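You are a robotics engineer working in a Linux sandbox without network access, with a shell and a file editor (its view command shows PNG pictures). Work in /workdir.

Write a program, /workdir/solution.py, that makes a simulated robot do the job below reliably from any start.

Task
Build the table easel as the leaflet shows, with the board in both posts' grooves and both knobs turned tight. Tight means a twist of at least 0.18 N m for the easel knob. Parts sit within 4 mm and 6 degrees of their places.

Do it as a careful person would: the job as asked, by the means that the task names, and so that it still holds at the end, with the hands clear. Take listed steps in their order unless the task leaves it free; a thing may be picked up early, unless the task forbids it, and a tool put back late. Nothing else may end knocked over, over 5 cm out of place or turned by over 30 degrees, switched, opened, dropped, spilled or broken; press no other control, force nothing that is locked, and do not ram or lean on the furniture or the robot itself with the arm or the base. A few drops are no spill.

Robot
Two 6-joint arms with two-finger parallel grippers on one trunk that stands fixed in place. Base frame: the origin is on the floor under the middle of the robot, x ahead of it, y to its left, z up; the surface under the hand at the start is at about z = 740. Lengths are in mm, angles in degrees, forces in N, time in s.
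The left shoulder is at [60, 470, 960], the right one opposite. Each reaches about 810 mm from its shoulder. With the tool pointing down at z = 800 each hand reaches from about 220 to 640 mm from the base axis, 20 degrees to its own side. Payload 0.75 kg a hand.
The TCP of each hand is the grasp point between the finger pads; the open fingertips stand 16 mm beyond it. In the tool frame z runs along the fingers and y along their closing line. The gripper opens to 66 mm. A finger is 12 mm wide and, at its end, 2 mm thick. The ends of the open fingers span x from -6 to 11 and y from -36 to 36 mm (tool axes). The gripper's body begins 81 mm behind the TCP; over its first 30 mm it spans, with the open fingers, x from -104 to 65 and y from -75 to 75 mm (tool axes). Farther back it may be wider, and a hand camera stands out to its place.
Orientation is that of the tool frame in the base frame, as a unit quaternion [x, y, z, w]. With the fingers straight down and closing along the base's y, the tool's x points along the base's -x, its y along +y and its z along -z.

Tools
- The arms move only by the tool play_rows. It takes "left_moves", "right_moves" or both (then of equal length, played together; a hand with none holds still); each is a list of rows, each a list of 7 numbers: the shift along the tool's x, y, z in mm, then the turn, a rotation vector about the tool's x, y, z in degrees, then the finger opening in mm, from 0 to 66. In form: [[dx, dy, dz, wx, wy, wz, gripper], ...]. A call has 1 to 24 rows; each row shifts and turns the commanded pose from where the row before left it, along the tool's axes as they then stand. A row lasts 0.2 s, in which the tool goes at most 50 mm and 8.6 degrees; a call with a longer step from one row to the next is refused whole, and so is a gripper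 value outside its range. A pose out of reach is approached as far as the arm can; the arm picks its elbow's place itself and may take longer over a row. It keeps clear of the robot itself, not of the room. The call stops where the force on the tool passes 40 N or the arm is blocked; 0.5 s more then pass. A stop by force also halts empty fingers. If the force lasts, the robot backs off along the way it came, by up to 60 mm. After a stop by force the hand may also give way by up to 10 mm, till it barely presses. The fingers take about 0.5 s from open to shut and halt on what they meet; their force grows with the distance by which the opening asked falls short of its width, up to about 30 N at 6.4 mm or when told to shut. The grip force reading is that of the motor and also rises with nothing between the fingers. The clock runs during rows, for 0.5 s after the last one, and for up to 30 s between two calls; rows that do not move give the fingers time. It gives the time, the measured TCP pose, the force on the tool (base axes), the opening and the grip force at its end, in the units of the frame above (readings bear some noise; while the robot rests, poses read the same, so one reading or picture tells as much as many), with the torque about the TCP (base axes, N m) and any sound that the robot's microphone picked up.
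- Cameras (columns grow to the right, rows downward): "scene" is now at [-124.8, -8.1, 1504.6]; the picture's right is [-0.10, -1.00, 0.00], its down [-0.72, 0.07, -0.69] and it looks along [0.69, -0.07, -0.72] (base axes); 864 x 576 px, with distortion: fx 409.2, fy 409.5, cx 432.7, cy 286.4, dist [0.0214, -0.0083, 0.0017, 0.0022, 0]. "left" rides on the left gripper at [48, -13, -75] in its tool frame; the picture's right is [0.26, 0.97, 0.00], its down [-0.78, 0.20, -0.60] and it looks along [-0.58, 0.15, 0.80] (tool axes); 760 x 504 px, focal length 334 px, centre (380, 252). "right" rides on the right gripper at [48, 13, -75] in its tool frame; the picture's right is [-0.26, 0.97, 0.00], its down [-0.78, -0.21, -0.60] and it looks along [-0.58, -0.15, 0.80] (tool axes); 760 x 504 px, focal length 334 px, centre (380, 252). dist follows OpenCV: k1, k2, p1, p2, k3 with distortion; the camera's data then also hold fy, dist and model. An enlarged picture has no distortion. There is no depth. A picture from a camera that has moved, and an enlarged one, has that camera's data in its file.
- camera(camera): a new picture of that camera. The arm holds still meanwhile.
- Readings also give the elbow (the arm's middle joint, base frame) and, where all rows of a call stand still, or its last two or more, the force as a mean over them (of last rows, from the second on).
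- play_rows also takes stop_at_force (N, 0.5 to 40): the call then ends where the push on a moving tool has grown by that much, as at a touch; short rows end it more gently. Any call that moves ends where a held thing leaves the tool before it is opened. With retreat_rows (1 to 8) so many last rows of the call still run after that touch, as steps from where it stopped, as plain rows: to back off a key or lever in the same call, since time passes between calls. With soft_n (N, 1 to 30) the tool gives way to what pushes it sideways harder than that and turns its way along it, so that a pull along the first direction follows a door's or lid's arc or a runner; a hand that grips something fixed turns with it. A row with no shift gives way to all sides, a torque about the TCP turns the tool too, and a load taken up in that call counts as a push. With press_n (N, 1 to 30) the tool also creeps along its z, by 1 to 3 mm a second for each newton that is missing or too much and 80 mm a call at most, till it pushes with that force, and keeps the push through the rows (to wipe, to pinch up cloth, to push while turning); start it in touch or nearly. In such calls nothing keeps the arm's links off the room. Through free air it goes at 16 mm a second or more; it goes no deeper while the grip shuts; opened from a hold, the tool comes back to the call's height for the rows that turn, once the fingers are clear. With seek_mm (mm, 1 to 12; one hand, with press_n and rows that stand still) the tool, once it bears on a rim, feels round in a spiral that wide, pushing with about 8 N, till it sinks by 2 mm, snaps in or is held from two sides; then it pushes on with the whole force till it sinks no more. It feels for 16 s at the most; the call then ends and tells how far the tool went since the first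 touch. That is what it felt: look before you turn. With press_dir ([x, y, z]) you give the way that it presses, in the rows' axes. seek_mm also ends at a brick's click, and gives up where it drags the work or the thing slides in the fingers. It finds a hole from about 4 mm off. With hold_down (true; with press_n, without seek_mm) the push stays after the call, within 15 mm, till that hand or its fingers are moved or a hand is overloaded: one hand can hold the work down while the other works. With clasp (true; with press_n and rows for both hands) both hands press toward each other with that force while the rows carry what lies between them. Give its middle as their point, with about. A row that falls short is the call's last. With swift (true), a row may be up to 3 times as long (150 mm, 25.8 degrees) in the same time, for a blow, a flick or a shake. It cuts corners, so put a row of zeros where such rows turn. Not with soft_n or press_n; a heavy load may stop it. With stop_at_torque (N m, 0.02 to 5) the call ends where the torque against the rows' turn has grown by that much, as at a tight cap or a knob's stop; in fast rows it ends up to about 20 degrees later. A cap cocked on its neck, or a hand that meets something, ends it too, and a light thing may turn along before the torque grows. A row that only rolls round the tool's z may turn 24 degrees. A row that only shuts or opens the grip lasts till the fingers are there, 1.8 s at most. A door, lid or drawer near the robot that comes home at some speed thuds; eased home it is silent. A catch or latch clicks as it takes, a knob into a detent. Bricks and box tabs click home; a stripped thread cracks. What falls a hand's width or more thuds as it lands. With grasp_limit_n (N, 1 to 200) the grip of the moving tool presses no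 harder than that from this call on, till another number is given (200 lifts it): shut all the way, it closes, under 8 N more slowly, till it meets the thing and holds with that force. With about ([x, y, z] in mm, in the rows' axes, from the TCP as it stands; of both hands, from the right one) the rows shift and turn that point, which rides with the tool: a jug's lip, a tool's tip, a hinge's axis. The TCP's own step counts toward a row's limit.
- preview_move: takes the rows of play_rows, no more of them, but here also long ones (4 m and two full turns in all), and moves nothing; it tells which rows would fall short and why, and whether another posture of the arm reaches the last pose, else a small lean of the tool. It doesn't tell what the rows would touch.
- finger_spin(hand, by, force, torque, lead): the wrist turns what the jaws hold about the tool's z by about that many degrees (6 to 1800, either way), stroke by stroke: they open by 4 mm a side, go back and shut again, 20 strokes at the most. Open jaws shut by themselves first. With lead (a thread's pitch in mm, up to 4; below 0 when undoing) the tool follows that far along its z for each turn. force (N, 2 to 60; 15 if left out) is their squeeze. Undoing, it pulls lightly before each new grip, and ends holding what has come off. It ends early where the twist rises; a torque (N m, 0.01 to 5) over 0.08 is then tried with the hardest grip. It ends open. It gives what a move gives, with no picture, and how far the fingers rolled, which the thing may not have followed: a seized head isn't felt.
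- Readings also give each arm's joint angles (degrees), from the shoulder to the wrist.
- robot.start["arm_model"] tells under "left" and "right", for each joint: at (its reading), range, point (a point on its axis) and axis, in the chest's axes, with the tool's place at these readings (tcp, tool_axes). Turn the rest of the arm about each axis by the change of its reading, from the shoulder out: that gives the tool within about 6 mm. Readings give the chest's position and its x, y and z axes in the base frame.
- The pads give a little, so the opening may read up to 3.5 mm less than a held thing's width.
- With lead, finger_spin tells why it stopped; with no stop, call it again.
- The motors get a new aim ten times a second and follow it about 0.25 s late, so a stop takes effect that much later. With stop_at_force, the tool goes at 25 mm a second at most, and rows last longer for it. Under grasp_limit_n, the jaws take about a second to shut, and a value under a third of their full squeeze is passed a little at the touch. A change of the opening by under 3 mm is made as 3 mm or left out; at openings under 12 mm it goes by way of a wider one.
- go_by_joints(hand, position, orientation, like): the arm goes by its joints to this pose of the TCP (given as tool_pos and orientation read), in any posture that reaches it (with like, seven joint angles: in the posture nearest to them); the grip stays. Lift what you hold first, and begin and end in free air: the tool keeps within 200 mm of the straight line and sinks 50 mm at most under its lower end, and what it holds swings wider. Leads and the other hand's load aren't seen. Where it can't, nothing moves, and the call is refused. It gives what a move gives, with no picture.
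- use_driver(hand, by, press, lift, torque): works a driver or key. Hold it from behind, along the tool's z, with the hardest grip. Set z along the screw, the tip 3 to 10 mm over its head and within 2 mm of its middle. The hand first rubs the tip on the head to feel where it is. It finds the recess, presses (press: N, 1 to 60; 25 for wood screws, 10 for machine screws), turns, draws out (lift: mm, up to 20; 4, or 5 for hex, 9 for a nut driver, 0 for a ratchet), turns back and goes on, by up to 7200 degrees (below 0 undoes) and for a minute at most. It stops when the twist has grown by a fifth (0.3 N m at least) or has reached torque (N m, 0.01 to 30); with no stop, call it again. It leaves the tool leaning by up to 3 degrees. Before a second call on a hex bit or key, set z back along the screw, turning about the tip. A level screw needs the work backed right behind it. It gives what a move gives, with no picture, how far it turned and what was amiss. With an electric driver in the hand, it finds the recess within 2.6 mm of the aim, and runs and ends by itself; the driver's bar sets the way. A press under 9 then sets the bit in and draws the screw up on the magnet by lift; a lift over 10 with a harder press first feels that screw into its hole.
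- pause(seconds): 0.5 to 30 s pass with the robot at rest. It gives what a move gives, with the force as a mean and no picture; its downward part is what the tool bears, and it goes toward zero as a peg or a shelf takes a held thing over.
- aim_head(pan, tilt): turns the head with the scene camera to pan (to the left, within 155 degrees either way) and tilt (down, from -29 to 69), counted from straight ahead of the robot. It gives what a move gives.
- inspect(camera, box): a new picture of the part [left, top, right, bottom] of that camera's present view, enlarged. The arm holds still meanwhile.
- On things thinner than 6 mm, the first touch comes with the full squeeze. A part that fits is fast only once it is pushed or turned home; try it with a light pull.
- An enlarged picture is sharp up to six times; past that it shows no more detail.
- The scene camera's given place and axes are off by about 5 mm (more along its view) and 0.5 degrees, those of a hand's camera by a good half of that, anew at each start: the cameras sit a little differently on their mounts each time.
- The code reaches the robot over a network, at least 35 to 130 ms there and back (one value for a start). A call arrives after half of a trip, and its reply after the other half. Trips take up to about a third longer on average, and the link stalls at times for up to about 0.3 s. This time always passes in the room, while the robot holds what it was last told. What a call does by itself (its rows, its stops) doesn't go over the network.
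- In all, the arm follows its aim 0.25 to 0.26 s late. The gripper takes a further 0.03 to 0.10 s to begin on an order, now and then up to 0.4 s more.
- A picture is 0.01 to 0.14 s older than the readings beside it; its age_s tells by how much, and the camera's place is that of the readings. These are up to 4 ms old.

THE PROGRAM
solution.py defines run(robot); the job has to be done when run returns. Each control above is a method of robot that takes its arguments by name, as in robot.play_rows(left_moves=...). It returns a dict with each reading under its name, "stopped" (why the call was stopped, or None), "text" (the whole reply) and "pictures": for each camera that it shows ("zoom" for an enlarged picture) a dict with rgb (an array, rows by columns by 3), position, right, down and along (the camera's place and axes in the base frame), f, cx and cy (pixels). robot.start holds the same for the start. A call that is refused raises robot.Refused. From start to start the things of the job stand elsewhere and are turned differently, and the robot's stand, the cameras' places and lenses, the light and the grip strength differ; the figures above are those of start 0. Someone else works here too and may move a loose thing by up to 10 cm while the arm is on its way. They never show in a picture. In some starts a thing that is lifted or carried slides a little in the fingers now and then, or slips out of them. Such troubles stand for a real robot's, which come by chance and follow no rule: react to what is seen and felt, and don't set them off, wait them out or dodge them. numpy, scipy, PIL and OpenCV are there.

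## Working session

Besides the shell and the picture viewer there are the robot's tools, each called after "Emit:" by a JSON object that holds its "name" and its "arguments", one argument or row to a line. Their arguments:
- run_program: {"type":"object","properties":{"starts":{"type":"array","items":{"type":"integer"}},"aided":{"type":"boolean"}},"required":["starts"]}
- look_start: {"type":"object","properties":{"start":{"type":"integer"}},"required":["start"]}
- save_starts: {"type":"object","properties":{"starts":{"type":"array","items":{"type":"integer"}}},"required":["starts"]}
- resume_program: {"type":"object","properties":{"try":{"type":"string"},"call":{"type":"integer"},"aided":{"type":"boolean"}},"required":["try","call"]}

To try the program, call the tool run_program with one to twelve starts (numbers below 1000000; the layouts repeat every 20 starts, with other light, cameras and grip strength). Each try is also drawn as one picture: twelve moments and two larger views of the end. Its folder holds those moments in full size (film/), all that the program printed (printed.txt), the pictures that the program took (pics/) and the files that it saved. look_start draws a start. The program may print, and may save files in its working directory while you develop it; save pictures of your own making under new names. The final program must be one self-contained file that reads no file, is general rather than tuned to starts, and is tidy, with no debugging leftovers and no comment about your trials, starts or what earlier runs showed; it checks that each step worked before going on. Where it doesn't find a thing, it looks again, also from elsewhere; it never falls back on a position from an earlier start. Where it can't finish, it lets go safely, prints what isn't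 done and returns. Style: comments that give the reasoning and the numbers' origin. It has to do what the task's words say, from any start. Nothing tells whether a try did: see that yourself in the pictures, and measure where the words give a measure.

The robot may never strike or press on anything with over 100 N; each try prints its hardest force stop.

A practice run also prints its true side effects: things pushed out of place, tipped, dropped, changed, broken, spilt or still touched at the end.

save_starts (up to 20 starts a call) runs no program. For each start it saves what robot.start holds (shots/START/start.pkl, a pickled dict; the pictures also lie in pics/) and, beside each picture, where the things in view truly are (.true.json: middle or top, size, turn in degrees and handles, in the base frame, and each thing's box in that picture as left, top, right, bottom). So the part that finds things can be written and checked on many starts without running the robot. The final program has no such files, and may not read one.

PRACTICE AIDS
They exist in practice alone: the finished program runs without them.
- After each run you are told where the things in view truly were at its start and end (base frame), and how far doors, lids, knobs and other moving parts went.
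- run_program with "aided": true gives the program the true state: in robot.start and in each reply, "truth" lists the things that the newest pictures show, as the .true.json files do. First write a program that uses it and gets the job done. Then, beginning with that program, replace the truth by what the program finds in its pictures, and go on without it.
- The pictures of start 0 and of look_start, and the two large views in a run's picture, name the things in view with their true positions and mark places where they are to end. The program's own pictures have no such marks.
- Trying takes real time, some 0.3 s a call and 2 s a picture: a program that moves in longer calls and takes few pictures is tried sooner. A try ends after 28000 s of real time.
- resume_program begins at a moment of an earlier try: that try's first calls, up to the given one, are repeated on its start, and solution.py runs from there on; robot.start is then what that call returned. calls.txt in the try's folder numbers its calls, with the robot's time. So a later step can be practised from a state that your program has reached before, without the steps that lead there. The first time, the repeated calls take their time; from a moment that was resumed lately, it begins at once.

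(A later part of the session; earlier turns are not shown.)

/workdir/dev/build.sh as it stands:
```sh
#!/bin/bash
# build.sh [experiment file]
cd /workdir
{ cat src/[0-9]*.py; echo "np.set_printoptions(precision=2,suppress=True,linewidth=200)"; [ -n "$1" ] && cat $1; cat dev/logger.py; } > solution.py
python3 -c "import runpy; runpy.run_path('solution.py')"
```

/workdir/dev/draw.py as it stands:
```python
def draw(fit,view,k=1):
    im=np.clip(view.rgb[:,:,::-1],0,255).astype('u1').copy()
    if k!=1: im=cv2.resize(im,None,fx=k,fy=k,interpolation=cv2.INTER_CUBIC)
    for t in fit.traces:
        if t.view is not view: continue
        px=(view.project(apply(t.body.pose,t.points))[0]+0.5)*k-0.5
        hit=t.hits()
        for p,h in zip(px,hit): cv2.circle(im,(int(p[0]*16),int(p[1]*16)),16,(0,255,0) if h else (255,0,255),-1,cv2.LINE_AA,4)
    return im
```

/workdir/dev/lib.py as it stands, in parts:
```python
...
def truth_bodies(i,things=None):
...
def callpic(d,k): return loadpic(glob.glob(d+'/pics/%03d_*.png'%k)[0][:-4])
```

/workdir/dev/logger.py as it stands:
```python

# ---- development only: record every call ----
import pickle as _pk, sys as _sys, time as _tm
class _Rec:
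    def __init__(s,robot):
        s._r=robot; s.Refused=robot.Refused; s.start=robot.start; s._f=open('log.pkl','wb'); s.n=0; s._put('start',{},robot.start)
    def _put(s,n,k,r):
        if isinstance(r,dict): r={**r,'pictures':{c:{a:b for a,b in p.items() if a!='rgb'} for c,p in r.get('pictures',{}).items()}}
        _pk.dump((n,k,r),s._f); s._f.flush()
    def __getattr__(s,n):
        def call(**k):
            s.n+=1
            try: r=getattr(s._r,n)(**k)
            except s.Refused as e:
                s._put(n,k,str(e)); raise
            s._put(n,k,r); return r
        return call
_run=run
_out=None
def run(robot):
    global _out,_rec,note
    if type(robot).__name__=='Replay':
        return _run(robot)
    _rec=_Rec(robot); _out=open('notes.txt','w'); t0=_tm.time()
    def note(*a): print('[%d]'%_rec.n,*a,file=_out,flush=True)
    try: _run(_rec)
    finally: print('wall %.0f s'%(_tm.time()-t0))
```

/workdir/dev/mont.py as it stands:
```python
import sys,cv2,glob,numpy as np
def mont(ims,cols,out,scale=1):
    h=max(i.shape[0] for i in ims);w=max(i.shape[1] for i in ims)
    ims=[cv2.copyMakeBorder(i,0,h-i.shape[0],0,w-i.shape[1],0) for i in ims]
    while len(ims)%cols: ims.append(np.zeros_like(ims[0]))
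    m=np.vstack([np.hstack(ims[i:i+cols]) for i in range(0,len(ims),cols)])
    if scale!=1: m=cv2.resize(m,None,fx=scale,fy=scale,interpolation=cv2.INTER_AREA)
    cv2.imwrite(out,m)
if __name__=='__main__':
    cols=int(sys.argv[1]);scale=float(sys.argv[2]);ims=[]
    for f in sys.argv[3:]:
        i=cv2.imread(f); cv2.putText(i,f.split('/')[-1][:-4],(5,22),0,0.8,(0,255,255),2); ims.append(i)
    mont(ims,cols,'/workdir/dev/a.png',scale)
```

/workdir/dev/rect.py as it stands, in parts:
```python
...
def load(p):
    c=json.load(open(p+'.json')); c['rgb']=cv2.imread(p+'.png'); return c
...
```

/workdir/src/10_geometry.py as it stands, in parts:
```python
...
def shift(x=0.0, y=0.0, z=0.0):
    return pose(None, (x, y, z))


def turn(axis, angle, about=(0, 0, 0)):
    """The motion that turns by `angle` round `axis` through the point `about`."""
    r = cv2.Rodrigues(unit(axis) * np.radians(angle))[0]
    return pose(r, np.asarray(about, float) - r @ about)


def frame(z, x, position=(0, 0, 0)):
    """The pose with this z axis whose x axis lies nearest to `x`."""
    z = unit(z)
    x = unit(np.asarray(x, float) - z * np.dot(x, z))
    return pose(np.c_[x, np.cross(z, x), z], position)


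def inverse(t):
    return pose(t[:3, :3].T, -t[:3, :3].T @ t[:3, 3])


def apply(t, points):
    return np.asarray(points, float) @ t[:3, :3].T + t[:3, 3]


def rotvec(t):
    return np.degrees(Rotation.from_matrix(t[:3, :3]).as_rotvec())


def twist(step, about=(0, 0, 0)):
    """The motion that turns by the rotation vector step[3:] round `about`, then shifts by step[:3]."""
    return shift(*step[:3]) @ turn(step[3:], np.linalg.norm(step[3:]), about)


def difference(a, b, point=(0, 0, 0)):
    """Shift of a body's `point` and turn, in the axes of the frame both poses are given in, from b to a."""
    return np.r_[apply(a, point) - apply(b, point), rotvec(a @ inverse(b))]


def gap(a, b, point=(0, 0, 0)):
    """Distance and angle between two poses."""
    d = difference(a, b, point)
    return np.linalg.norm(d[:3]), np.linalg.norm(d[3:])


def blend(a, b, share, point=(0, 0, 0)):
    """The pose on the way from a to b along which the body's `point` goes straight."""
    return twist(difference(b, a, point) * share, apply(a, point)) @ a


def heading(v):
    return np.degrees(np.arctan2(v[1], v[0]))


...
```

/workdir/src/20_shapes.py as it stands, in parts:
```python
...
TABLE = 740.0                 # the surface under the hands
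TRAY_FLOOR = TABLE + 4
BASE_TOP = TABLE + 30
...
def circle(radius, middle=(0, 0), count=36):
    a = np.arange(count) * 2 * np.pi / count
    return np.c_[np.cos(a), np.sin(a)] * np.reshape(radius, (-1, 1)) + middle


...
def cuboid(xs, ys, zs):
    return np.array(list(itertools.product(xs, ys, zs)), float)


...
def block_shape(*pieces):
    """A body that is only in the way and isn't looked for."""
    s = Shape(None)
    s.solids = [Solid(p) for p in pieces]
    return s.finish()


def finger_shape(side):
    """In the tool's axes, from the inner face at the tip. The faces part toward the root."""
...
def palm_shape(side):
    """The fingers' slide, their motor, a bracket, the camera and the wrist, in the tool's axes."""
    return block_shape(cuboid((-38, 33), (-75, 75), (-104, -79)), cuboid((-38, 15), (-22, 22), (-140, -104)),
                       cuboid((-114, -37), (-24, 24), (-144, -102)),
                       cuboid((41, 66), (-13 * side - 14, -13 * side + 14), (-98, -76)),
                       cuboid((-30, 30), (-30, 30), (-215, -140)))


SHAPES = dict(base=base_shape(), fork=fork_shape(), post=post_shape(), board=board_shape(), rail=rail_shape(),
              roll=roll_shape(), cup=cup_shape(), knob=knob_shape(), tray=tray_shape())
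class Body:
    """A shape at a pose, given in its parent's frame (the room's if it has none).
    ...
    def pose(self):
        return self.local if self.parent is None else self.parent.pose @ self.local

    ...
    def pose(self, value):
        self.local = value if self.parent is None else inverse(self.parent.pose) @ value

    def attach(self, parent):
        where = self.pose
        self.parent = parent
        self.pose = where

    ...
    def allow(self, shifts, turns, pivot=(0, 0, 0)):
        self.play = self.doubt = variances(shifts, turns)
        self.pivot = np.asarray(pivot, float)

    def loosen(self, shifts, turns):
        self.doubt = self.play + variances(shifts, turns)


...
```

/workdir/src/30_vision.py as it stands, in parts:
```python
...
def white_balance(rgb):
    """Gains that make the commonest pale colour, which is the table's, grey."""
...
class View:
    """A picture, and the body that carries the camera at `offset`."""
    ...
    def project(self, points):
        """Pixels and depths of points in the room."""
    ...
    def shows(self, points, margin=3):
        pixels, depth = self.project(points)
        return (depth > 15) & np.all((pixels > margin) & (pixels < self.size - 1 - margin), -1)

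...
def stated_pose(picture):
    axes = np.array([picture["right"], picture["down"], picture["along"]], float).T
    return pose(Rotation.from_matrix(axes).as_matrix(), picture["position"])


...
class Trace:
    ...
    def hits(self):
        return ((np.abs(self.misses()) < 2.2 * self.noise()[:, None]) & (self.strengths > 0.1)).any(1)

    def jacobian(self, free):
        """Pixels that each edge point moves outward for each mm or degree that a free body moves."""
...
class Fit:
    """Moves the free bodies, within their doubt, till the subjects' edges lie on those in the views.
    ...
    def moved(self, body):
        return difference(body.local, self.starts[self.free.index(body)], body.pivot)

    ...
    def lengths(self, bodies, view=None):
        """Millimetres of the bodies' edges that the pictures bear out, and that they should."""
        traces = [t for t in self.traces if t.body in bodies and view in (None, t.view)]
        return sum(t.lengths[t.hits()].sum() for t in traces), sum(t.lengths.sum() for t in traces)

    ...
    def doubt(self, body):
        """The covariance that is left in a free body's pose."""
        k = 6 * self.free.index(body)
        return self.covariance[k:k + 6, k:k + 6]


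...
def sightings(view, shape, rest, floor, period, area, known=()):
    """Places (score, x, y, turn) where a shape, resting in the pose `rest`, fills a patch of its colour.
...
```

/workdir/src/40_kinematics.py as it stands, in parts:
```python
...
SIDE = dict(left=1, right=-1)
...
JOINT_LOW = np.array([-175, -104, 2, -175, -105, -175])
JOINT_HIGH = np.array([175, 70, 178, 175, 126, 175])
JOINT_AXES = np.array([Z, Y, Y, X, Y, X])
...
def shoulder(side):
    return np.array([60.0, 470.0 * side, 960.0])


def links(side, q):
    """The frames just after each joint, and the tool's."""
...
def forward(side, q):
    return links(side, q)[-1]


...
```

```bash
cd /workdir
cat > src/50_arm.py <<'E'

# ---------------------------------------------------------------------------
# An arm: where it truly is, and how to bring it somewhere in spite of sag and friction.
# ---------------------------------------------------------------------------

class Trouble(Exception):
    """A step went wrong; the hands can be freed and the step tried anew."""


class Arm:
    """`q` holds the joint readings, `tool` is the body at the tool's true pose.

    The two differ by `errors`: six joint offsets, the shift and turn of the shoulder, a shift of the TCP,
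    and a leftover that holds only near the present posture. Each look improves them (a Kalman filter)."""
    # The readings are said to be some mm and 2 to 6 degrees off; nearly all of that sits in the wrist.
    SPREAD = np.r_[0.8, 0.8, 0.8, 3, 3, 3, 6, 6, 4, 0.4, 0.4, 0.5, 1, 1, 1, 0.7, 0.7, 0.7, 0.18, 0.18, 0.18]
    # Link masses (kg) at their centres, for arms of this build: (joint before the link, mass, centre).
    MASSES = ((1, 0.8, (30, 0, 200)), (2, 0.32, (110, 0, 0)), (3, 0.4, (270, 0, 0)), (4, 0.12, (30, 0, 0)),
              (5, 0.65, (110, 0, 15)))
    SOFTNESS = np.array([0, 0.14, 0.15, 0.7, 0.45, 0])       # degrees of sag for each N m of weight
    FRICTION = np.array([0.26, 0.72, 0.48, 0.16, 0.1, 0.3])  # degrees by which a moving joint trails its aim
    LEARNING = np.array([0.4, 0.4, 0.35, 0.12, 0.12, 0.12])  # the wrist's misses are mostly chance

    def __init__(self, robot, hand):
        self.robot, self.hand, self.side = robot, hand, SIDE[hand]
        self.mirror = np.array([-self.side, 1, 1, -self.side, 1, -self.side])
        self.errors, self.covariance = np.zeros(len(self.SPREAD)), np.diag(self.SPREAD ** 2)
        self.trails = np.array([-self.FRICTION, self.FRICTION])      # going down and going up
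        self.tool = Body("tool", palm_shape(self.side))
        self.camera = Body("camera", parent=self.tool)
        self.fingers = [Body("finger", finger_shape(s), parent=self.tool) for s in (-1, 1)]
        self.limbs = [Body("upper arm", UPPER_ARM_SHAPE), Body("forearm", FOREARM_SHAPE)]
        self.bodies = [self.tool, *self.fingers, *self.limbs]
        self.q = self.aim = self.held = None
        self.read(robot.start)
        self.grip = self.opening

    # -- where it is

    def read(self, reply):
        self.opening, self.reply = reply[self.hand + "_grip_width"], reply
        for finger, s in zip(self.fingers, (-1, 1)):
            finger.local = shift(0, s * self.opening / 2, 0)
        reading = pose(Rotation.from_quat(reply[self.hand + "_orientation"]).as_matrix(), reply[self.hand + "_tool_pos"])
        self.note_reading(np.array(reply[self.hand + "_joint angles"])[[0, 1, 3, 4, 5, 6]] * self.mirror, reading, 0.7)

    def note_reading(self, joints, reading, weight):
        """Joints and pose are both rounded; together they give the joints more finely."""
        system = np.r_[jacobian(self.side, joints), weight * np.eye(6)]
        miss = np.r_[difference(reading, forward(self.side, joints)), np.zeros(6)]
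        q = joints + np.linalg.lstsq(system, miss, rcond=None)[0]
        if self.q is not None:
            kept = np.ones(len(self.SPREAD))
            kept[-6:] = np.exp(-np.abs(q - self.q).max() / 40)       # the leftover fades over some 40 degrees
            self.errors = self.errors * kept
            self.covariance = self.covariance * np.outer(kept, kept) + np.diag((1 - kept ** 2) * self.SPREAD ** 2)
        self.q = q
        self.update_bodies()

    def update_bodies(self):
        self.tool.local = self.model(self.q)
        for limb, where in zip(self.limbs, self.limb_poses(self.q)):
            limb.local = where

    def model(self, q, errors=None):
        e = self.errors if errors is None else errors
        tool = twist(e[6:12], shoulder(self.side)) @ forward(self.side, q + e[:6]) @ shift(*e[12:15])
        return twist(e[15:], tool[:3, 3]) @ tool

    def limb_poses(self, q):
        frames = links(self.side, q + self.errors[:6])
        return frames[1], frames[3]

    def postures(self, tool, margin=0.0):
        """The joint readings at which the tool truly has this pose."""
        e = self.errors
        plain = inverse(twist(e[6:12], shoulder(self.side))) @ twist(-e[15:], tool[:3, 3]) @ tool @ shift(*-e[12:15])
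        found = [q - e[:6] for q in postures(self.side, plain)]
        return [q for q in found if np.all((q > JOINT_LOW + margin) & (q < JOINT_HIGH - margin))]

    def posture(self, tool, near, margin=0.0):
        """The same, in the posture that `near` has, or None."""
        q = min(self.postures(tool, margin), key=lambda q: np.abs(q - near).sum(), default=None)
        return q if q is not None and np.abs(q - near).max() < 70 else None

    def before_look(self):
        self.covariance[-6:, -6:] += 0.06 * np.diag(self.SPREAD[-6:] ** 2)
        self.gradient = np.array([difference(self.model(self.q, self.errors + step), self.tool.local) / 0.01
                                  for step in 0.01 * np.eye(len(self.errors))]).T
        self.tool.doubt = self.gradient @ self.covariance @ self.gradient.T

    def learn(self, fit):
        gain = self.covariance @ self.gradient.T @ np.linalg.inv(self.tool.doubt)
        self.errors = self.errors + gain @ fit.moved(self.tool)
        self.covariance = self.covariance - gain @ (self.tool.doubt - fit.doubt(self.tool)) @ gain.T
        self.errors[15:] += difference(self.tool.local, self.model(self.q))      # what the linear step missed
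        self.update_bodies()

    # -- how it moves

    def sag(self, q):
        frames = links(self.side, q)
        torque = np.zeros(6)
        for j, (f, axis) in enumerate(zip(frames, JOINT_AXES)):
            for k, mass, centre in self.MASSES:
                if k >= j:
                    torque[j] += np.cross(apply(frames[k], centre) - f[:3, 3], -9.81e-3 * mass * Z) @ f[:3, :3] @ axis
        return self.SOFTNESS * torque

    def aim_for(self, q, going=0.0):
        """The aim that brings the joints to q as they go this way, or that keeps them there."""
        share = np.clip(going / 0.06, -0.5, 0.5) + 0.5
        return q - self.sag(q) + share * self.trails[1] + (1 - share) * self.trails[0]

    def jump(self, q, halvings=3):
        """Goes by the joints. The robot refuses wide swings, so those are made in halves."""
        tool = forward(self.side, self.aim_for(q, q - self.q))
        try:
            reply = self.robot.go_by_joints(hand=self.hand, position=tool[:3, 3].tolist(),
                                            orientation=Rotation.from_matrix(tool[:3, :3]).as_quat().tolist(),
                                            like=np.insert(q * self.mirror, 2, 0).tolist())
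        except self.robot.Refused as refusal:
            if not halvings:
                raise Trouble(f"the {self.hand} arm can't go there: {refusal}")
            self.jump((self.q + q) / 2, halvings - 1)
            return self.jump(q, halvings - 1)
        self.aim = tool
        self.take(reply)

    def take(self, reply):
        self.read(reply)
        if reply["stopped"]:
            self.aim = None
            raise Trouble(f"the {self.hand} arm was stopped: {reply['stopped']}")

    def rows(self, aims):
        """Rows are steps from the commanded pose, which is unknown after a stop till a jump sets it anew."""
        if self.aim is None:
            self.jump(self.q)
        rows = []
        for aim in aims:
            tool = forward(self.side, aim)
            step = inverse(self.aim) @ tool
            rows.append([*step[:3, 3].tolist(), *rotvec(step).tolist(), float(self.grip)])
            self.aim = tool
        return rows

    def play(self, aims):
        rows = self.rows(aims)
        for start in range(0, len(rows), 24):
            self.take(self.robot.play_rows(**{self.hand + "_moves": rows[start:start + 24]}))

    def line(self, tool, point=(0, 0, 0), pace=6.0):
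        """Postures, `pace` mm apart, along which the tool's `point` goes straight to its place in `tool`."""
        distance, angle = gap(tool, self.tool.pose, point)
        count = int(max(distance / pace, 3 * angle / pace)) + 1
        path = [self.q]
        for k in range(1, count + 1):
            path.append(self.posture(blend(self.tool.pose, tool, k / count, point), path[-1], 1.0))
            if path[-1] is None:
                raise Trouble(f"the {self.hand} arm doesn't reach along its way")
        return path

    def move(self, tool, point=(0, 0, 0), pace=6.0, free=True):
        """A straight move. Each joint's aim leads by its friction and then falls back, so that it rests
        unstrained and doesn't creep. Only a move in free air tells how large the friction is."""
        path = self.line(tool, point, pace)
        going = np.diff(path, axis=0)
        aims = [self.aim_for(q, way) for q, way in zip(path, [going[0], *going])]
        self.play(aims[len(path) == 2:] + [aims[-1]] * 2 + [self.aim_for(path[-1])] * 2)
        if free:
            miss = np.clip(path[-1] - self.q, -0.5, 0.5) * self.LEARNING * (np.abs(going[-1]) > 0.03)
            self.trails += miss * np.where([going[-1] < 0, going[-1] > 0], 1.0, 0.3)
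            half = np.clip((self.trails[1] - self.trails[0]) / 2, 0.5 * self.FRICTION, 1.8 * self.FRICTION)
            self.trails = self.trails.mean(0) + np.array([-half, half])

    def settle(self, tool, point=(0, 0, 0), tolerance=0.7, tries=4):
        for _ in range(tries):
            miss = difference(tool, self.tool.pose, point)
            if np.linalg.norm(miss[:3] * (1, 1, 0.6)) < tolerance and np.linalg.norm(miss[3:]) < 0.6:
                return
            self.move(tool, point)

    def set_grip(self, opening, force=200):
        self.grip = opening
        still = [0, 0, 0, 0, 0, 0, float(opening)]
        self.take(self.robot.play_rows(**{self.hand + "_moves": [still] * 3}, grasp_limit_n=force))
E
python3 - <<'E'
s=open('/workdir/src/20_shapes.py').read()
s=s.replace('''SHAPES = dict(''','''UPPER_ARM_SHAPE = block_shape(cuboid((-35, 35), (-45, 45), (0, 270)), cuboid((-30, 95), (-55, 55), (260, 340)))
FOREARM_SHAPE = block_shape(cuboid((0, 190), (-22, 22), (-22, 22)), cuboid((190, 320), (-38, 38), (-26, 26)))
SHAPES = dict(''')
open('/workdir/src/20_shapes.py','w').write(s)
E
cat > src/60_eyes.py <<'E'

# ---------------------------------------------------------------------------
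# What is known of the room, and how it is found and kept up to date.
# ---------------------------------------------------------------------------

KIT = dict(tray=2, base=1, board=1, roll=1, rail=1, post=2, fork=2, cup=2, knob=2)
WORK_AREA = ((180, -700), (720, 700))      # what the hands can reach of the table


def turns(axis, count, first=np.eye(4)):
    return [turn(axis, 360 * k / count) @ first for k in range(count)]


# The ways each thing can rest, that of the kit as delivered first. Those that share a silhouette
# form a group, listed with the turn after which that silhouette repeats.
RESTS = dict(
    tray=[(180, [np.eye(4)])],
    base=[(180, turns(Z, 2))],
    board=[(180, [turn(X, -90)])],
    roll=[(180, [turn(Y, 90)])],
    rail=[(180, [np.eye(4)]), (180, [turn(X, 90)])],
    post=[(180, [r for roll in turns(Z, 4) for r in turns(Z, 2, turn(Y, -90) @ roll)]), (90, turns(Z, 4))],
    fork=[(180, turns(Z, 2, turn(X, -90))), (180, turns(Z, 2, turn(Y, 90))), (180, [np.eye(4), turn(X, 180)])],
    cup=[(1, [np.eye(4), turn(X, 180)]), (180, turns(Z, 2, turn(Y, 90)))],
    knob=[(1, [turn(Z, a) @ up for up in (np.eye(4), turn(X, 180)) for a in (0, 20, 40)]), (180, turns(Z, 2, turn(Y, 90)))])


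def resting(shape, rotation):
    """The pose with this rotation that has the shape's middle over the origin and its lowest point on z = 0."""
    centred = rotation @ shift(*-shape.middle)
    return shift(0, 0, -apply(centred, shape.corners)[:, 2].min()) @ centred


def middle(body):
    return apply(body.pose, body.shape.middle)


def covers(body, point, margin=0.0):
    """Whether a point lies over a flat, oblong body."""
    local = apply(inverse(body.pose), [*point[:2], TABLE])
    return bool(np.all(np.abs(local[:2]) < body.shape.corners[:, :2].max(0) + margin))


class Room:
    def __init__(self, robot):
        self.robot = robot
        self.arms = [Arm(robot, hand) for hand in SIDE]
        self.head = Body("head")
        self.things = []

    def all(self, kind):
        return [thing for thing in self.things if thing.name == kind]

    def bodies(self):
        return self.things + [body for arm in self.arms for body in arm.bodies]

    # -- pictures

    def fit_camera(self, arm):
        """The hand's camera sits some mm off its stated place; the fingers in its picture tell by how much."""
        picture = self.robot.camera(camera=arm.hand)["pictures"][arm.hand]
        arm.balance = white_balance(picture["rgb"])
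        arm.camera.local = arm.stated_mount = inverse(forward(arm.side, arm.q)) @ stated_pose(picture)
        arm.camera.allow(2.5, 0.3)
        Fit([View(picture, arm.camera)], arm.fingers, [arm.camera])

    def hand_view(self, arm):
        picture = self.robot.camera(camera=arm.hand)["pictures"][arm.hand]
        arm.note_reading(arm.q, stated_pose(picture) @ inverse(arm.stated_mount), 0.1)
        return View(picture, arm.camera, balance=arm.balance)

    def face_table(self):
        self.robot.aim_head(pan=0, tilt=52)         # from 750 mm above the table and 550 mm short of its middle
        picture = self.robot.camera(camera="scene")["pictures"]["scene"]
        self.whole = View(picture, self.head, stated_pose(picture))
        left, top, right, bottom = self.box(cuboid(*zip(*WORK_AREA), [TABLE]), 0)
        self.balance = white_balance(picture["rgb"][top:bottom, left:right])

    def box(self, points, margin):
        """The part of the scene camera's picture round these points, in its shape and enlarged six times at most."""
        pixels, depth = self.whole.project(points)
        size = self.whole.size
        spare = margin * self.whole.focal[0] / depth.mean()
        extent = size * np.clip(((np.ptp(pixels, axis=0) + 2 * spare) / size).max(), 1 / 6, 1)
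        corner = np.clip((pixels.min(0) + pixels.max(0) - extent) / 2, 0, size - extent)
        return [int(v) for v in (*corner, *(corner + extent))]

    def scene_view(self, points, margin=30):
        picture = self.robot.inspect(camera="scene", box=self.box(points, margin))["pictures"]["zoom"]
        return View(picture, self.head, stated_pose(picture), self.balance)

    # -- following what is known

    def fit(self, views, arms=()):
        """Fits all that is known to new pictures, and learns from that how the arms are off."""
        for arm in arms:
            arm.before_look()
        fingers = [finger for arm in arms for finger in arm.fingers]
        return Fit(views, self.things + fingers, self.things + [arm.tool for arm in arms], self.bodies())

    def accept(self, fit, arms=()):
        for arm in arms:
            arm.learn(fit)
        for thing in self.things:
            thing.doubt = thing.play
        trace_fit(fit)

    def look(self, arms, *spots):
        """A picture from each of these hands, and an enlarged one round each group of points."""
        views = [self.hand_view(arm) for arm in arms] + [self.scene_view(points) for points in spots]
        fit = self.fit(views, arms)
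        self.accept(fit, arms)
        return fit

    # -- finding things

    def floor(self, kind, point):
        """The height that a thing rests at there. The board's ribs are 12 mm high, the roll's cradle 2 mm."""
        if kind not in ("tray", "base"):
            if any(covers(base, point) for base in self.all("base")):
                return BASE_TOP
            if any(covers(tray, point) for tray in self.all("tray")):
                return TRAY_FLOOR + dict(board=12, roll=2).get(kind, 0)
        return TABLE

    def lay(self, thing):
        """A loose thing may shift and turn in the plane."""
        thing.attach(None)
        thing.allow((0.7, 0.7, 0.25), (0.1, 0.1, 0.5 if thing.name != "knob" else 3), thing.shape.middle)

    def search(self, kind, wide, close_up):
        """Looks for one more thing of this kind in the view `wide`; `close_up` gives a view of some points."""
        shape, eye = SHAPES[kind], wide.pose[:3, 3]
        for period, rotations in RESTS[kind]:
            rest = resting(shape, rotations[0])
            usual = TABLE if kind in ("tray", "base") else TRAY_FLOOR + 12 * (kind == "board")
            lift = apply(rest, shape.middle)[2]
            results = []
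            for _, x, y, angle in sightings(wide, shape, rest, usual, period, WORK_AREA, self.things)[:6]:
                ray = np.array([x, y, usual + lift]) - eye
                spot = eye + ray * (BASE_TOP + lift - eye[2]) / ray[2]
                floor = self.floor(kind, spot if self.floor(kind, spot) == BASE_TOP else (x, y))
                spot = eye + ray * (floor + lift - eye[2]) / ray[2]
                place = shift(*spot[:2], floor) @ turn(Z, angle)
                view = close_up(apply(place @ rest, shape.corners))
                results.append(max((self.test(kind, place @ resting(shape, r), view) for r in rotations), key=lambda r: r[0]))
                note('   cand',kind,np.round([_,x,y,angle],2),np.round(results[-1][:2],2))
                if results[-1][1] > 0.8:
                    break
            score, support, thing, view = max(results, key=lambda r: r[1], default=(0, 0, None, None))
            if support > 0.55:
                self.lay(thing)
                self.things.append(thing)
                return view
        return None

    def test(self, kind, where, view):
        """How well a thing fits near this pose: edges found less edges missed, and the share found."""
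        thing = Body(kind, SHAPES[kind], where)
        thing.allow((6, 6, 0), (0, 0, 12 if kind == "knob" else 5), thing.shape.middle)
        fit = Fit([view], [thing], [thing], self.bodies())
        found, expected = fit.lengths([thing])
        return found - 1.5 * (expected - found), found / max(expected, thing.shape.radius * 3), thing, view

    def take_stock(self):
        """Finds the kit. Things of known size on a level table also show how the head's camera is off."""
        wide = self.scene_view(cuboid(*zip(*WORK_AREA), [TABLE]), 0)
        views = [self.search(kind, wide, self.scene_view) for kind, count in KIT.items() for _ in range(count)]
        self.head.allow((5, 5, 7), 0.5, wide.pose[:3, 3])
        for thing in self.things:
            thing.loosen((10, 10, 0), (0, 0, 2))
        for _ in range(2):
            fit = Fit([view for view in views if view], self.things, self.things + [self.head], self.bodies())
        self.accept(fit)
E
python3 - <<'E'
s=open('/workdir/dev/logger.py').read()
s=s.replace("_run=run\n",'''_fits=[0]
def trace_fit(fit):
    ims=[]
    for v in dict.fromkeys(t.view for t in fit.traces):
        im=np.clip(v.rgb[:,:,::-1],0,255).astype('u1').copy()
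        for t in fit.traces:
            if t.view is v:
                px=v.project(apply(t.body.pose,t.points))[0]
                for p,h in zip(px,t.hits()): cv2.circle(im,(int(p[0]*16),int(p[1]*16)),16,(0,255,0) if h else (255,0,255),-1,cv2.LINE_AA,4)
        ims.append(cv2.copyMakeBorder(im,0,576-im.shape[0],0,864-im.shape[1],0))
    if ims:
        while len(ims)>3 and len(ims)%4: ims.append(ims[0]*0)
        cv2.imwrite('fit%03d.jpg'%_rec.n,np.hstack(ims) if len(ims)<4 else np.vstack([np.hstack(ims[i:i+4]) for i in range(0,len(ims),4)]))
    note('   fit',' '.join('%s %.2f'%(b.name,fit.support(b)) for b in dict.fromkeys(t.body for t in fit.traces) if fit.lengths([b])[1]>20),'|',*[fit.moved(b) for b in fit.free if b.name in('tool','head')])
_run=run
''')
open('/workdir/dev/logger.py','w').write(s)
E
cat > dev/e4.py <<'E'
def run(robot):
    room=Room(robot)
    for a in room.arms:
        room.fit_camera(a); note('mount',difference(a.camera.local,a.stated_mount))
        a.jump(a.postures(frame(-Z,-X,(250,520*a.side,1050)))[0])
    room.face_table(); room.take_stock()
    for t in room.things: note(t.name,middle(t),heading(t.pose[:3,0]),t.pose[:3,2])
    a=room.arms[1]
    a.jump(a.postures(frame(-Z,-X,(350,-200,950)))[0])
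    for i in range(5):
        a.take(robot.play_rows(right_moves=[[0,0,0,0,0,0,66]]*2)); note('zero',a.q)
    q=a.q.copy(); aim=a.aim_for(q)
    for i in range(6):
        a.play([aim+[0,0,0,0,0.3*(-1)**i,0]]*4); note('pitch',a.q-q)
    for i in range(6):
        a.play([aim+np.random.randn(6)*FR for FR in [a.FRICTION*.4]*2]+[aim]*4); note('dither',a.q-q)
E
dev/build.sh dev/e4.py
```

```text
(no output)
```

Emit:
{"name": "run_program", "arguments": {
  "starts": [0,8,16]
}}

```text
start 0: the program ran to its end; ended at 45 s after 50 calls; force stops 0; side effects: none; picture: runs/011_start0/film.png
truly, at the start (base frame, mm): easel base middle [418.0, -96.0, 755.0], turned -93.0 degrees; roll fork middle [348.0, 205.0, 750.0], turned -91.0 degrees; grooved post middle [462.0, -314.0, 755.0], turned -51.0 degrees; water cup middle [355.0, 338.0, 771.0], turned -95.0 degrees; roll fork middle [342.0, 137.0, 750.0], turned -98.0 degrees; grooved post middle [462.0, -368.0, 755.0], turned -51.0 degrees; water cup middle [349.0, 266.0, 771.0], turned -95.0 degrees; easel board middle [501.0, 225.0, 758.0], turned -95.0 degrees; easel rail middle [462.0, -426.0, 750.0], turned 1.0 degrees; paper roll middle [458.0, -504.0, 767.0], turned 1.0 degrees; easel knob middle [309.0, -349.0, 754.0], turned 91.0 degrees; easel knob middle [310.0, -429.0, 754.0], turned 91.0 degrees; easel tray middle [441.0, 230.0, 748.0], turned -95.0 degrees; easel tray middle [432.0, -418.0, 752.0], turned -89.0 degrees; leaflet middle [758.0, -142.0, 873.0], turned -85.0 degrees
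truly, at the end (base frame, mm): easel base middle [418.0, -96.0, 755.0], turned -93.0 degrees; roll fork middle [348.0, 205.0, 750.0], turned -91.0 degrees; grooved post middle [462.0, -314.0, 755.0], turned -51.0 degrees; water cup middle [355.0, 338.0, 771.0], turned -95.0 degrees; roll fork middle [342.0, 137.0, 750.0], turned -98.0 degrees; grooved post middle [462.0, -368.0, 755.0], turned -51.0 degrees; water cup middle [349.0, 266.0, 771.0], turned -95.0 degrees; easel board middle [501.0, 225.0, 758.0], turned -95.0 degrees; easel rail middle [462.0, -426.0, 750.0], turned 1.0 degrees; paper roll middle [458.0, -504.0, 767.0], turned 1.0 degrees; easel knob middle [309.0, -349.0, 754.0], turned 91.0 degrees; easel knob middle [310.0, -429.0, 754.0], turned 91.0 degrees; easel tray middle [432.0, -418.0, 752.0], turned -89.0 degrees; leaflet middle [758.0, -142.0, 873.0], turned -85.0 degrees
wall 58 s

start 8: the program ran to its end; ended at 38 s after 45 calls; force stops 0; side effects: none; picture: runs/011_start8/film.png
truly, at the start (base frame, mm): easel base middle [453.0, 44.0, 755.0], turned -168.0 degrees; roll fork middle [346.0, 347.0, 750.0], turned -81.0 degrees; grooved post middle [479.0, -163.0, 755.0], turned -61.0 degrees; water cup middle [331.0, 479.0, 771.0], turned -85.0 degrees; roll fork middle [353.0, 279.0, 750.0], turned -88.0 degrees; grooved post middle [476.0, -217.0, 755.0], turned -61.0 degrees; water cup middle [337.0, 407.0, 771.0], turned -85.0 degrees; easel board middle [494.0, 393.0, 758.0], turned -85.0 degrees; easel rail middle [476.0, -289.0, 750.0], turned 168.0 degrees; paper roll middle [463.0, -353.0, 767.0], turned -3.0 degrees; easel knob middle [325.0, -189.0, 754.0], turned 87.0 degrees; easel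 knob middle [316.0, -321.0, 754.0], turned -36.0 degrees; easel tray middle [434.0, 388.0, 748.0], turned -85.0 degrees; easel tray middle [443.0, -266.0, 752.0], turned -93.0 degrees; leaflet middle [764.0, 68.0, 873.0], turned -94.0 degrees
truly, at the end (base frame, mm): easel base middle [453.0, 44.0, 755.0], turned -168.0 degrees; roll fork middle [346.0, 347.0, 750.0], turned -81.0 degrees; grooved post middle [479.0, -163.0, 755.0], turned -61.0 degrees; water cup middle [331.0, 479.0, 771.0], turned -85.0 degrees; roll fork middle [353.0, 279.0, 750.0], turned -88.0 degrees; grooved post middle [476.0, -217.0, 755.0], turned -61.0 degrees; water cup middle [337.0, 407.0, 771.0], turned -85.0 degrees; easel board middle [494.0, 393.0, 758.0], turned -85.0 degrees; easel rail middle [476.0, -289.0, 750.0], turned 168.0 degrees; paper roll middle [463.0, -353.0, 767.0], turned -3.0 degrees; easel knob middle [325.0, -189.0, 754.0], turned 87.0 degrees; easel knob middle [316.0, -321.0, 754.0], turned -36.0 degrees; easel tray middle [443.0, -266.0, 752.0], turned -93.0 degrees; easel tray middle [434.0, 388.0, 748.0], turned -85.0 degrees
wall 45 s

start 16: the program ran to its end; ended at 45 s after 62 calls; force stops 0; side effects: none; picture: runs/011_start16/film.png
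truly, at the start (base frame, mm): easel base middle [434.0, -1.0, 755.0], turned -6.0 degrees; roll fork middle [398.0, 253.0, 750.0], turned -85.0 degrees; grooved post middle [521.0, -206.0, 755.0], turned -51.0 degrees; water cup middle [393.0, 386.0, 771.0], turned -89.0 degrees; roll fork middle [399.0, 185.0, 750.0], turned -92.0 degrees; grooved post middle [521.0, -260.0, 755.0], turned -51.0 degrees; water cup middle [393.0, 314.0, 771.0], turned -89.0 degrees; easel board middle [549.0, 288.0, 758.0], turned -89.0 degrees; easel rail middle [520.0, -318.0, 750.0], turned 0.0 degrees; paper roll middle [515.0, -396.0, 767.0], turned 0.0 degrees; easel knob middle [368.0, -240.0, 754.0], turned 90.0 degrees; easel knob middle [368.0, -320.0, 754.0], turned 90.0 degrees; easel tray middle [489.0, 287.0, 748.0], turned -89.0 degrees
truly, at the end (base frame, mm): easel base middle [434.0, -1.0, 755.0], turned -6.0 degrees; roll fork middle [398.0, 253.0, 750.0], turned -85.0 degrees; grooved post middle [521.0, -206.0, 755.0], turned -51.0 degrees; water cup middle [393.0, 386.0, 771.0], turned -89.0 degrees; roll fork middle [399.0, 185.0, 750.0], turned -92.0 degrees; grooved post middle [521.0, -260.0, 755.0], turned -51.0 degrees; water cup middle [393.0, 314.0, 771.0], turned -89.0 degrees; easel board middle [549.0, 288.0, 758.0], turned -89.0 degrees; easel rail middle [520.0, -318.0, 750.0], turned 0.0 degrees; paper roll middle [515.0, -396.0, 767.0], turned 0.0 degrees; easel knob middle [368.0, -240.0, 754.0], turned 90.0 degrees; easel knob middle [368.0, -320.0, 754.0], turned 90.0 degrees; easel tray middle [490.0, -310.0, 752.0], turned -90.0 degrees
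wall 65 s
```

```bash
cd /workdir; cat runs/011_start0/notes.txt; grep -v -E "zero|pitch|dither" runs/011_start16/notes.txt
```

```text
[1] mount [-0.61 -0.24  4.06  0.11 -0.03 -0.15]
[3] mount [-0.84 -0.35 -1.54  0.17  0.   -0.32]
[8]    cand tray [   0.6  426.  -416.     0. ] [-237.69    0.51]
[9]    cand tray [  0.52 434.   228.   176.  ] [-512.42    0.41]
[10]    cand tray [   0.41  396.   -396.     92.  ] [-387.21    0.46]
[11]    cand tray [   0.4  394.  -416.    96. ] [-460.05    0.43]
[12]    cand tray [   0.6  426.  -416.     0. ] [-251.17    0.51]
[13]    cand tray [  0.52 434.   228.   176.  ] [-499.76    0.41]
[14]    cand tray [   0.41  396.   -396.     92.  ] [-392.09    0.46]
[15]    cand tray [   0.4  394.  -416.    96. ] [-450.08    0.44]
[16]    cand base [  0.95 412.   -96.    88.  ] [1447.75    0.97]
[17]    cand board [  0.92 492.   226.    84.  ] [-153.91    0.53]
[18]    cand board [  0.63 478.   242.   172.  ] [-666.58    0.31]
[19]    cand board [  0.63 478.   208.     0.  ] [-666.23    0.31]
[20]    cand roll [   0.88  456.   -506.      0.  ] [259.77   0.8 ]
[21]    cand rail [   0.74  460.   -428.      0.  ] [610.48   0.95]
[22]    cand post [   0.72  434.   -370.      0.  ] [578.33   0.86]
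[23]    cand post [   0.7  434.  -316.     0. ] [435.82   0.8 ]
[24]    cand post [   0.66  460.   -316.    176.  ] [509.76   0.84]
[25]    cand fork [  0.85 332.   138.    83.15] [187.98   0.83]
[26]    cand fork [  0.83 340.   206.    93.55] [300.43   0.98]
[27]    cand cup [  0.78 344.   336.     0.  ] [60.96  0.7 ]
[28]    cand cup [  0.75 338.   264.     0.  ] [91.35  0.75]
[29]    cand cup [  0.78 344.   336.     0.  ] [71.05  0.72]
[30]    cand knob [   0.89  306.   -428.      0.  ] [27.95  0.67]
[31]    cand knob [   0.86  304.   -348.      0.  ] [43.46  0.71]
[32]    cand knob [   0.89  306.   -428.      0.  ] [27.97  0.67]
[32]    fit base 0.97 roll 0.81 rail 0.97 post 0.88 post 0.88 knob 0.77 knob 0.62 fork 0.97 fork 0.92 cup 0.65 cup 0.71 | [-1.   -3.42 -1.91  0.33 -0.18 -0.06]
[32] base [414.5  -94.38 752.93] -93.30688051826013 [-0.01 -0.01  1.  ]
[32] roll [ 453.24 -501.35  760.34] 179.2363691390572 [ 1.   -0.01 -0.02]
[32] rail [ 456.79 -422.31  745.88] 0.5063448250458791 [0.   0.01 1.  ]
[32] post [ 434.11 -364.58  752.49] -125.74396760484301 [-1.   -0.01 -0.01]
[32] post [ 457.43 -311.14  752.15] -164.8949301401634 [1.   0.01 0.01]
[32] fork [341.58 140.25 745.99] -97.75953188595624 [ 0.99 -0.14 -0.  ]
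[32] fork [347.28 208.75 746.17] -90.83354341887245 [ 1.   -0.01  0.01]
[32] cup [349.69 270.31 766.95] 0.14516420944555927 [-0.  0. -1.]
[32] cup [356.46 343.33 767.03] 0.08343180607082899 [-0.  0. -1.]
[32] knob [ 305.32 -346.92  750.51] 30.248961289578546 [ 0. -0.  1.]
[32] knob [ 305.38 -425.85  750.55] 30.81496525722159 [ 0. -0.  1.]
[34] zero [43.07 10.52 98.16  0.25 71.57 42.77]
[35] zero [43.07 10.53 98.1   0.25 71.61 42.77]
[36] zero [43.07 10.56 98.04  0.25 71.62 42.78]
[37] zero [43.07 10.58 97.99  0.25 71.65 42.78]
[38] zero [43.12 10.59 97.98  0.27 71.65 42.8 ]
[39] pitch [ 0.03 -0.02  0.03 -0.07 -0.04  0.04]
[40] pitch [ 0.   -0.03  0.05 -0.03 -0.09  0.01]
[41] pitch [-0.01 -0.01 -0.04 -0.06  0.29  0.01]
[42] pitch [-0.03 -0.04  0.02 -0.05 -0.48 -0.01]
[43] pitch [-0.03  0.02 -0.04 -0.01  0.04 -0.02]
[44] pitch [-0.03  0.03 -0.08  0.01  0.07  0.06]
[45] dither [-0.03  0.   -0.06  0.01 -0.05  0.05]
[46] dither [-0.05  0.01 -0.05  0.06 -0.15  0.03]
[47] dither [-0.02  0.02  0.03 -0.   -0.17 -0.01]
[48] dither [-0.03 -0.02  0.07  0.04 -0.08 -0.03]
[49] dither [-0.01 -0.02  0.08 -0.17 -0.18  0.03]
[50] dither [-0.   -0.06  0.12 -0.17 -0.18  0.03]
[1] mount [ 3.9   1.75 -0.35 -0.04  0.03 -0.05]
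[3] mount [-0.4   1.18  1.46 -0.17 -0.    0.18]
[8]    cand tray [   0.63  482.   -310.      0.  ] [380.43   0.75]
[9]    cand tray [  0.51 484.   288.     0.  ] [294.     0.71]
[10]    cand tray [   0.43  456.   -288.     92.  ] [-410.83    0.45]
[11]    cand tray [   0.43  454.   -328.     88.  ] [-426.08    0.44]
[12]    cand tray [   0.41  444.   -310.    100.  ] [-1429.38     0.06]
[13]    cand tray [  0.51 484.   288.     0.  ] [293.69   0.71]
[14]    cand base [  0.93 430.    -2.   172.  ] [1240.99    0.94]
[15]    cand roll [  0.62 282.   676.     0.  ] [-798.65    0.04]
[16]    cand roll [  0.58 692.   608.    92.  ] [-850.74    0.01]
[17]    cand roll [   0.58  284.   -680.    176.  ] [-802.46    0.04]
[18]    cand roll [  0.53 286.   480.    84.  ] [-387.06    0.33]
[19]    cand roll [  0.47 624.   670.   168.  ] [-747.29    0.04]
[20]    cand roll [  0.45 354.   114.    12.  ] [-349.46    0.29]
[21]    cand rail [   0.68  230.   -196.     92.  ] [-293.28    0.45]
[22]    cand rail [  0.57 230.   196.    84.  ] [-661.55    0.26]
[23]    cand rail [   0.53  240.   -118.     80.  ] [-880.48    0.15]
[24]    cand rail [  0.52 240.   116.   100.  ] [-886.82    0.14]
[25]    cand rail [  0.42 242.   274.    72.  ] [-947.35    0.11]
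[26]    cand rail [   0.42  242.   -290.    108.  ] [-948.43    0.1 ]
[27]    cand rail [   0.56  224.   -190.     92.  ] [-831.12    0.16]
[28]    cand rail [  0.55 252.   -12.    88.  ] [381.01   0.8 ]
[29]    cand rail [  0.54 228.   196.    84.  ] [-814.54    0.16]
[30]    cand rail [   0.5  236.  -134.    80. ] [-839.71    0.16]
[31]    cand rail [  0.5 236.  134.  100. ] [-897.51    0.13]
[32]    cand rail [   0.46  238.   -274.    104.  ] [-887.27    0.12]
[33]    cand post [  0.79 224.   -22.    88.  ] [-509.63    0.28]
[34]    cand post [   0.78  228.   -216.     92.  ] [-186.56    0.48]
[35]    cand post [   0.65  226.   -122.     96.  ] [-281.62    0.42]
[36]    cand post [  0.53 232.   218.    80.  ] [-470.53    0.32]
[37]    cand post [   0.51  236.   -254.    100.  ] [-718.62    0.16]
[38]    cand post [  0.49 246.   470.    72.  ] [-801.47    0.09]
[39]    cand post [  0.79 224.   -22.    88.  ] [-494.61    0.29]
[40]    cand post [   0.78  228.   -216.     92.  ] [-177.29    0.53]
[41]    cand post [   0.65  226.   -122.     96.  ] [-258.97    0.44]
[42]    cand post [  0.53 232.   218.    80.  ] [-460.58    0.32]
[43]    cand post [   0.51  236.   -254.    100.  ] [-716.8     0.16]
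[44]    cand post [  0.49 246.   470.    72.  ] [-792.29    0.1 ]
[44]    fit tray 0.93 base 0.93 tray 0.91 rail 0.79 | [-1.6   0.43 -1.57 -0.07 -0.19  0.01]
[44] tray [ 496.24 -312.48  746.72] -0.3855813624430028 [0.01 0.01 1.  ]
[44] tray [493.77 287.55 747.18] 0.8839317966079214 [ 0.01 -0.    1.  ]
[44] base [434.07  -1.27 756.88] -6.2104077696770075 [-0.02  0.    1.  ]
[44] rail [260.22 -14.66 752.23] 89.96808576156813 [ 1. -0. -0.]
```

```bash
cd /workdir; cat > dev/t11.py <<'E'
exec(open('/workdir/dev/lib.py').read())
C=pickle.load(open('dev/cal.pkl','rb'))
ims=[]
for kind in ('cup','knob','roll'):
  L=[]
  for st,D in C.items():
    B=truth_bodies(st)
    for x in D:
        v=View({**json.load(open(glob.glob(f'runs/007_start{st}/pics/%03d_*.json'%x['k'])[0])),'rgb':np.zeros((504,760,3))},Body('c',None,x['true']))
        for b in B:
            if b.name==kind and v.shows(apply(b.pose,b.shape.corners),8).all():
                d=middle(b)-x['true'][:3,3]; L.append((v.project(middle(b))[1]+(-d[2])*(1.0 if kind!='cup' else 0.2),st,x,b,v))
  L.sort(key=lambda l:l[0])
  for _,st,x,b,v in L[:4]:
    p=callpic(f'runs/007_start{st}',x['k']); px=v.project(apply(b.pose,b.shape.corners))[0]; c=(px.min(0)+px.max(0))/2; r=np.ptp(px,axis=0).max()*0.6
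    M=np.array([[200/r,0,200-c[0]*200/r],[0,200/r,200-c[1]*200/r]]); ims.append(cv2.warpAffine(p['rgb'][:,:,::-1].copy(),M,(400,400),flags=cv2.INTER_CUBIC)[::-1,::-1])
mont(ims,4,'dev/a.png')
E
python3 dev/t11.py
```

```text
(no output)
```

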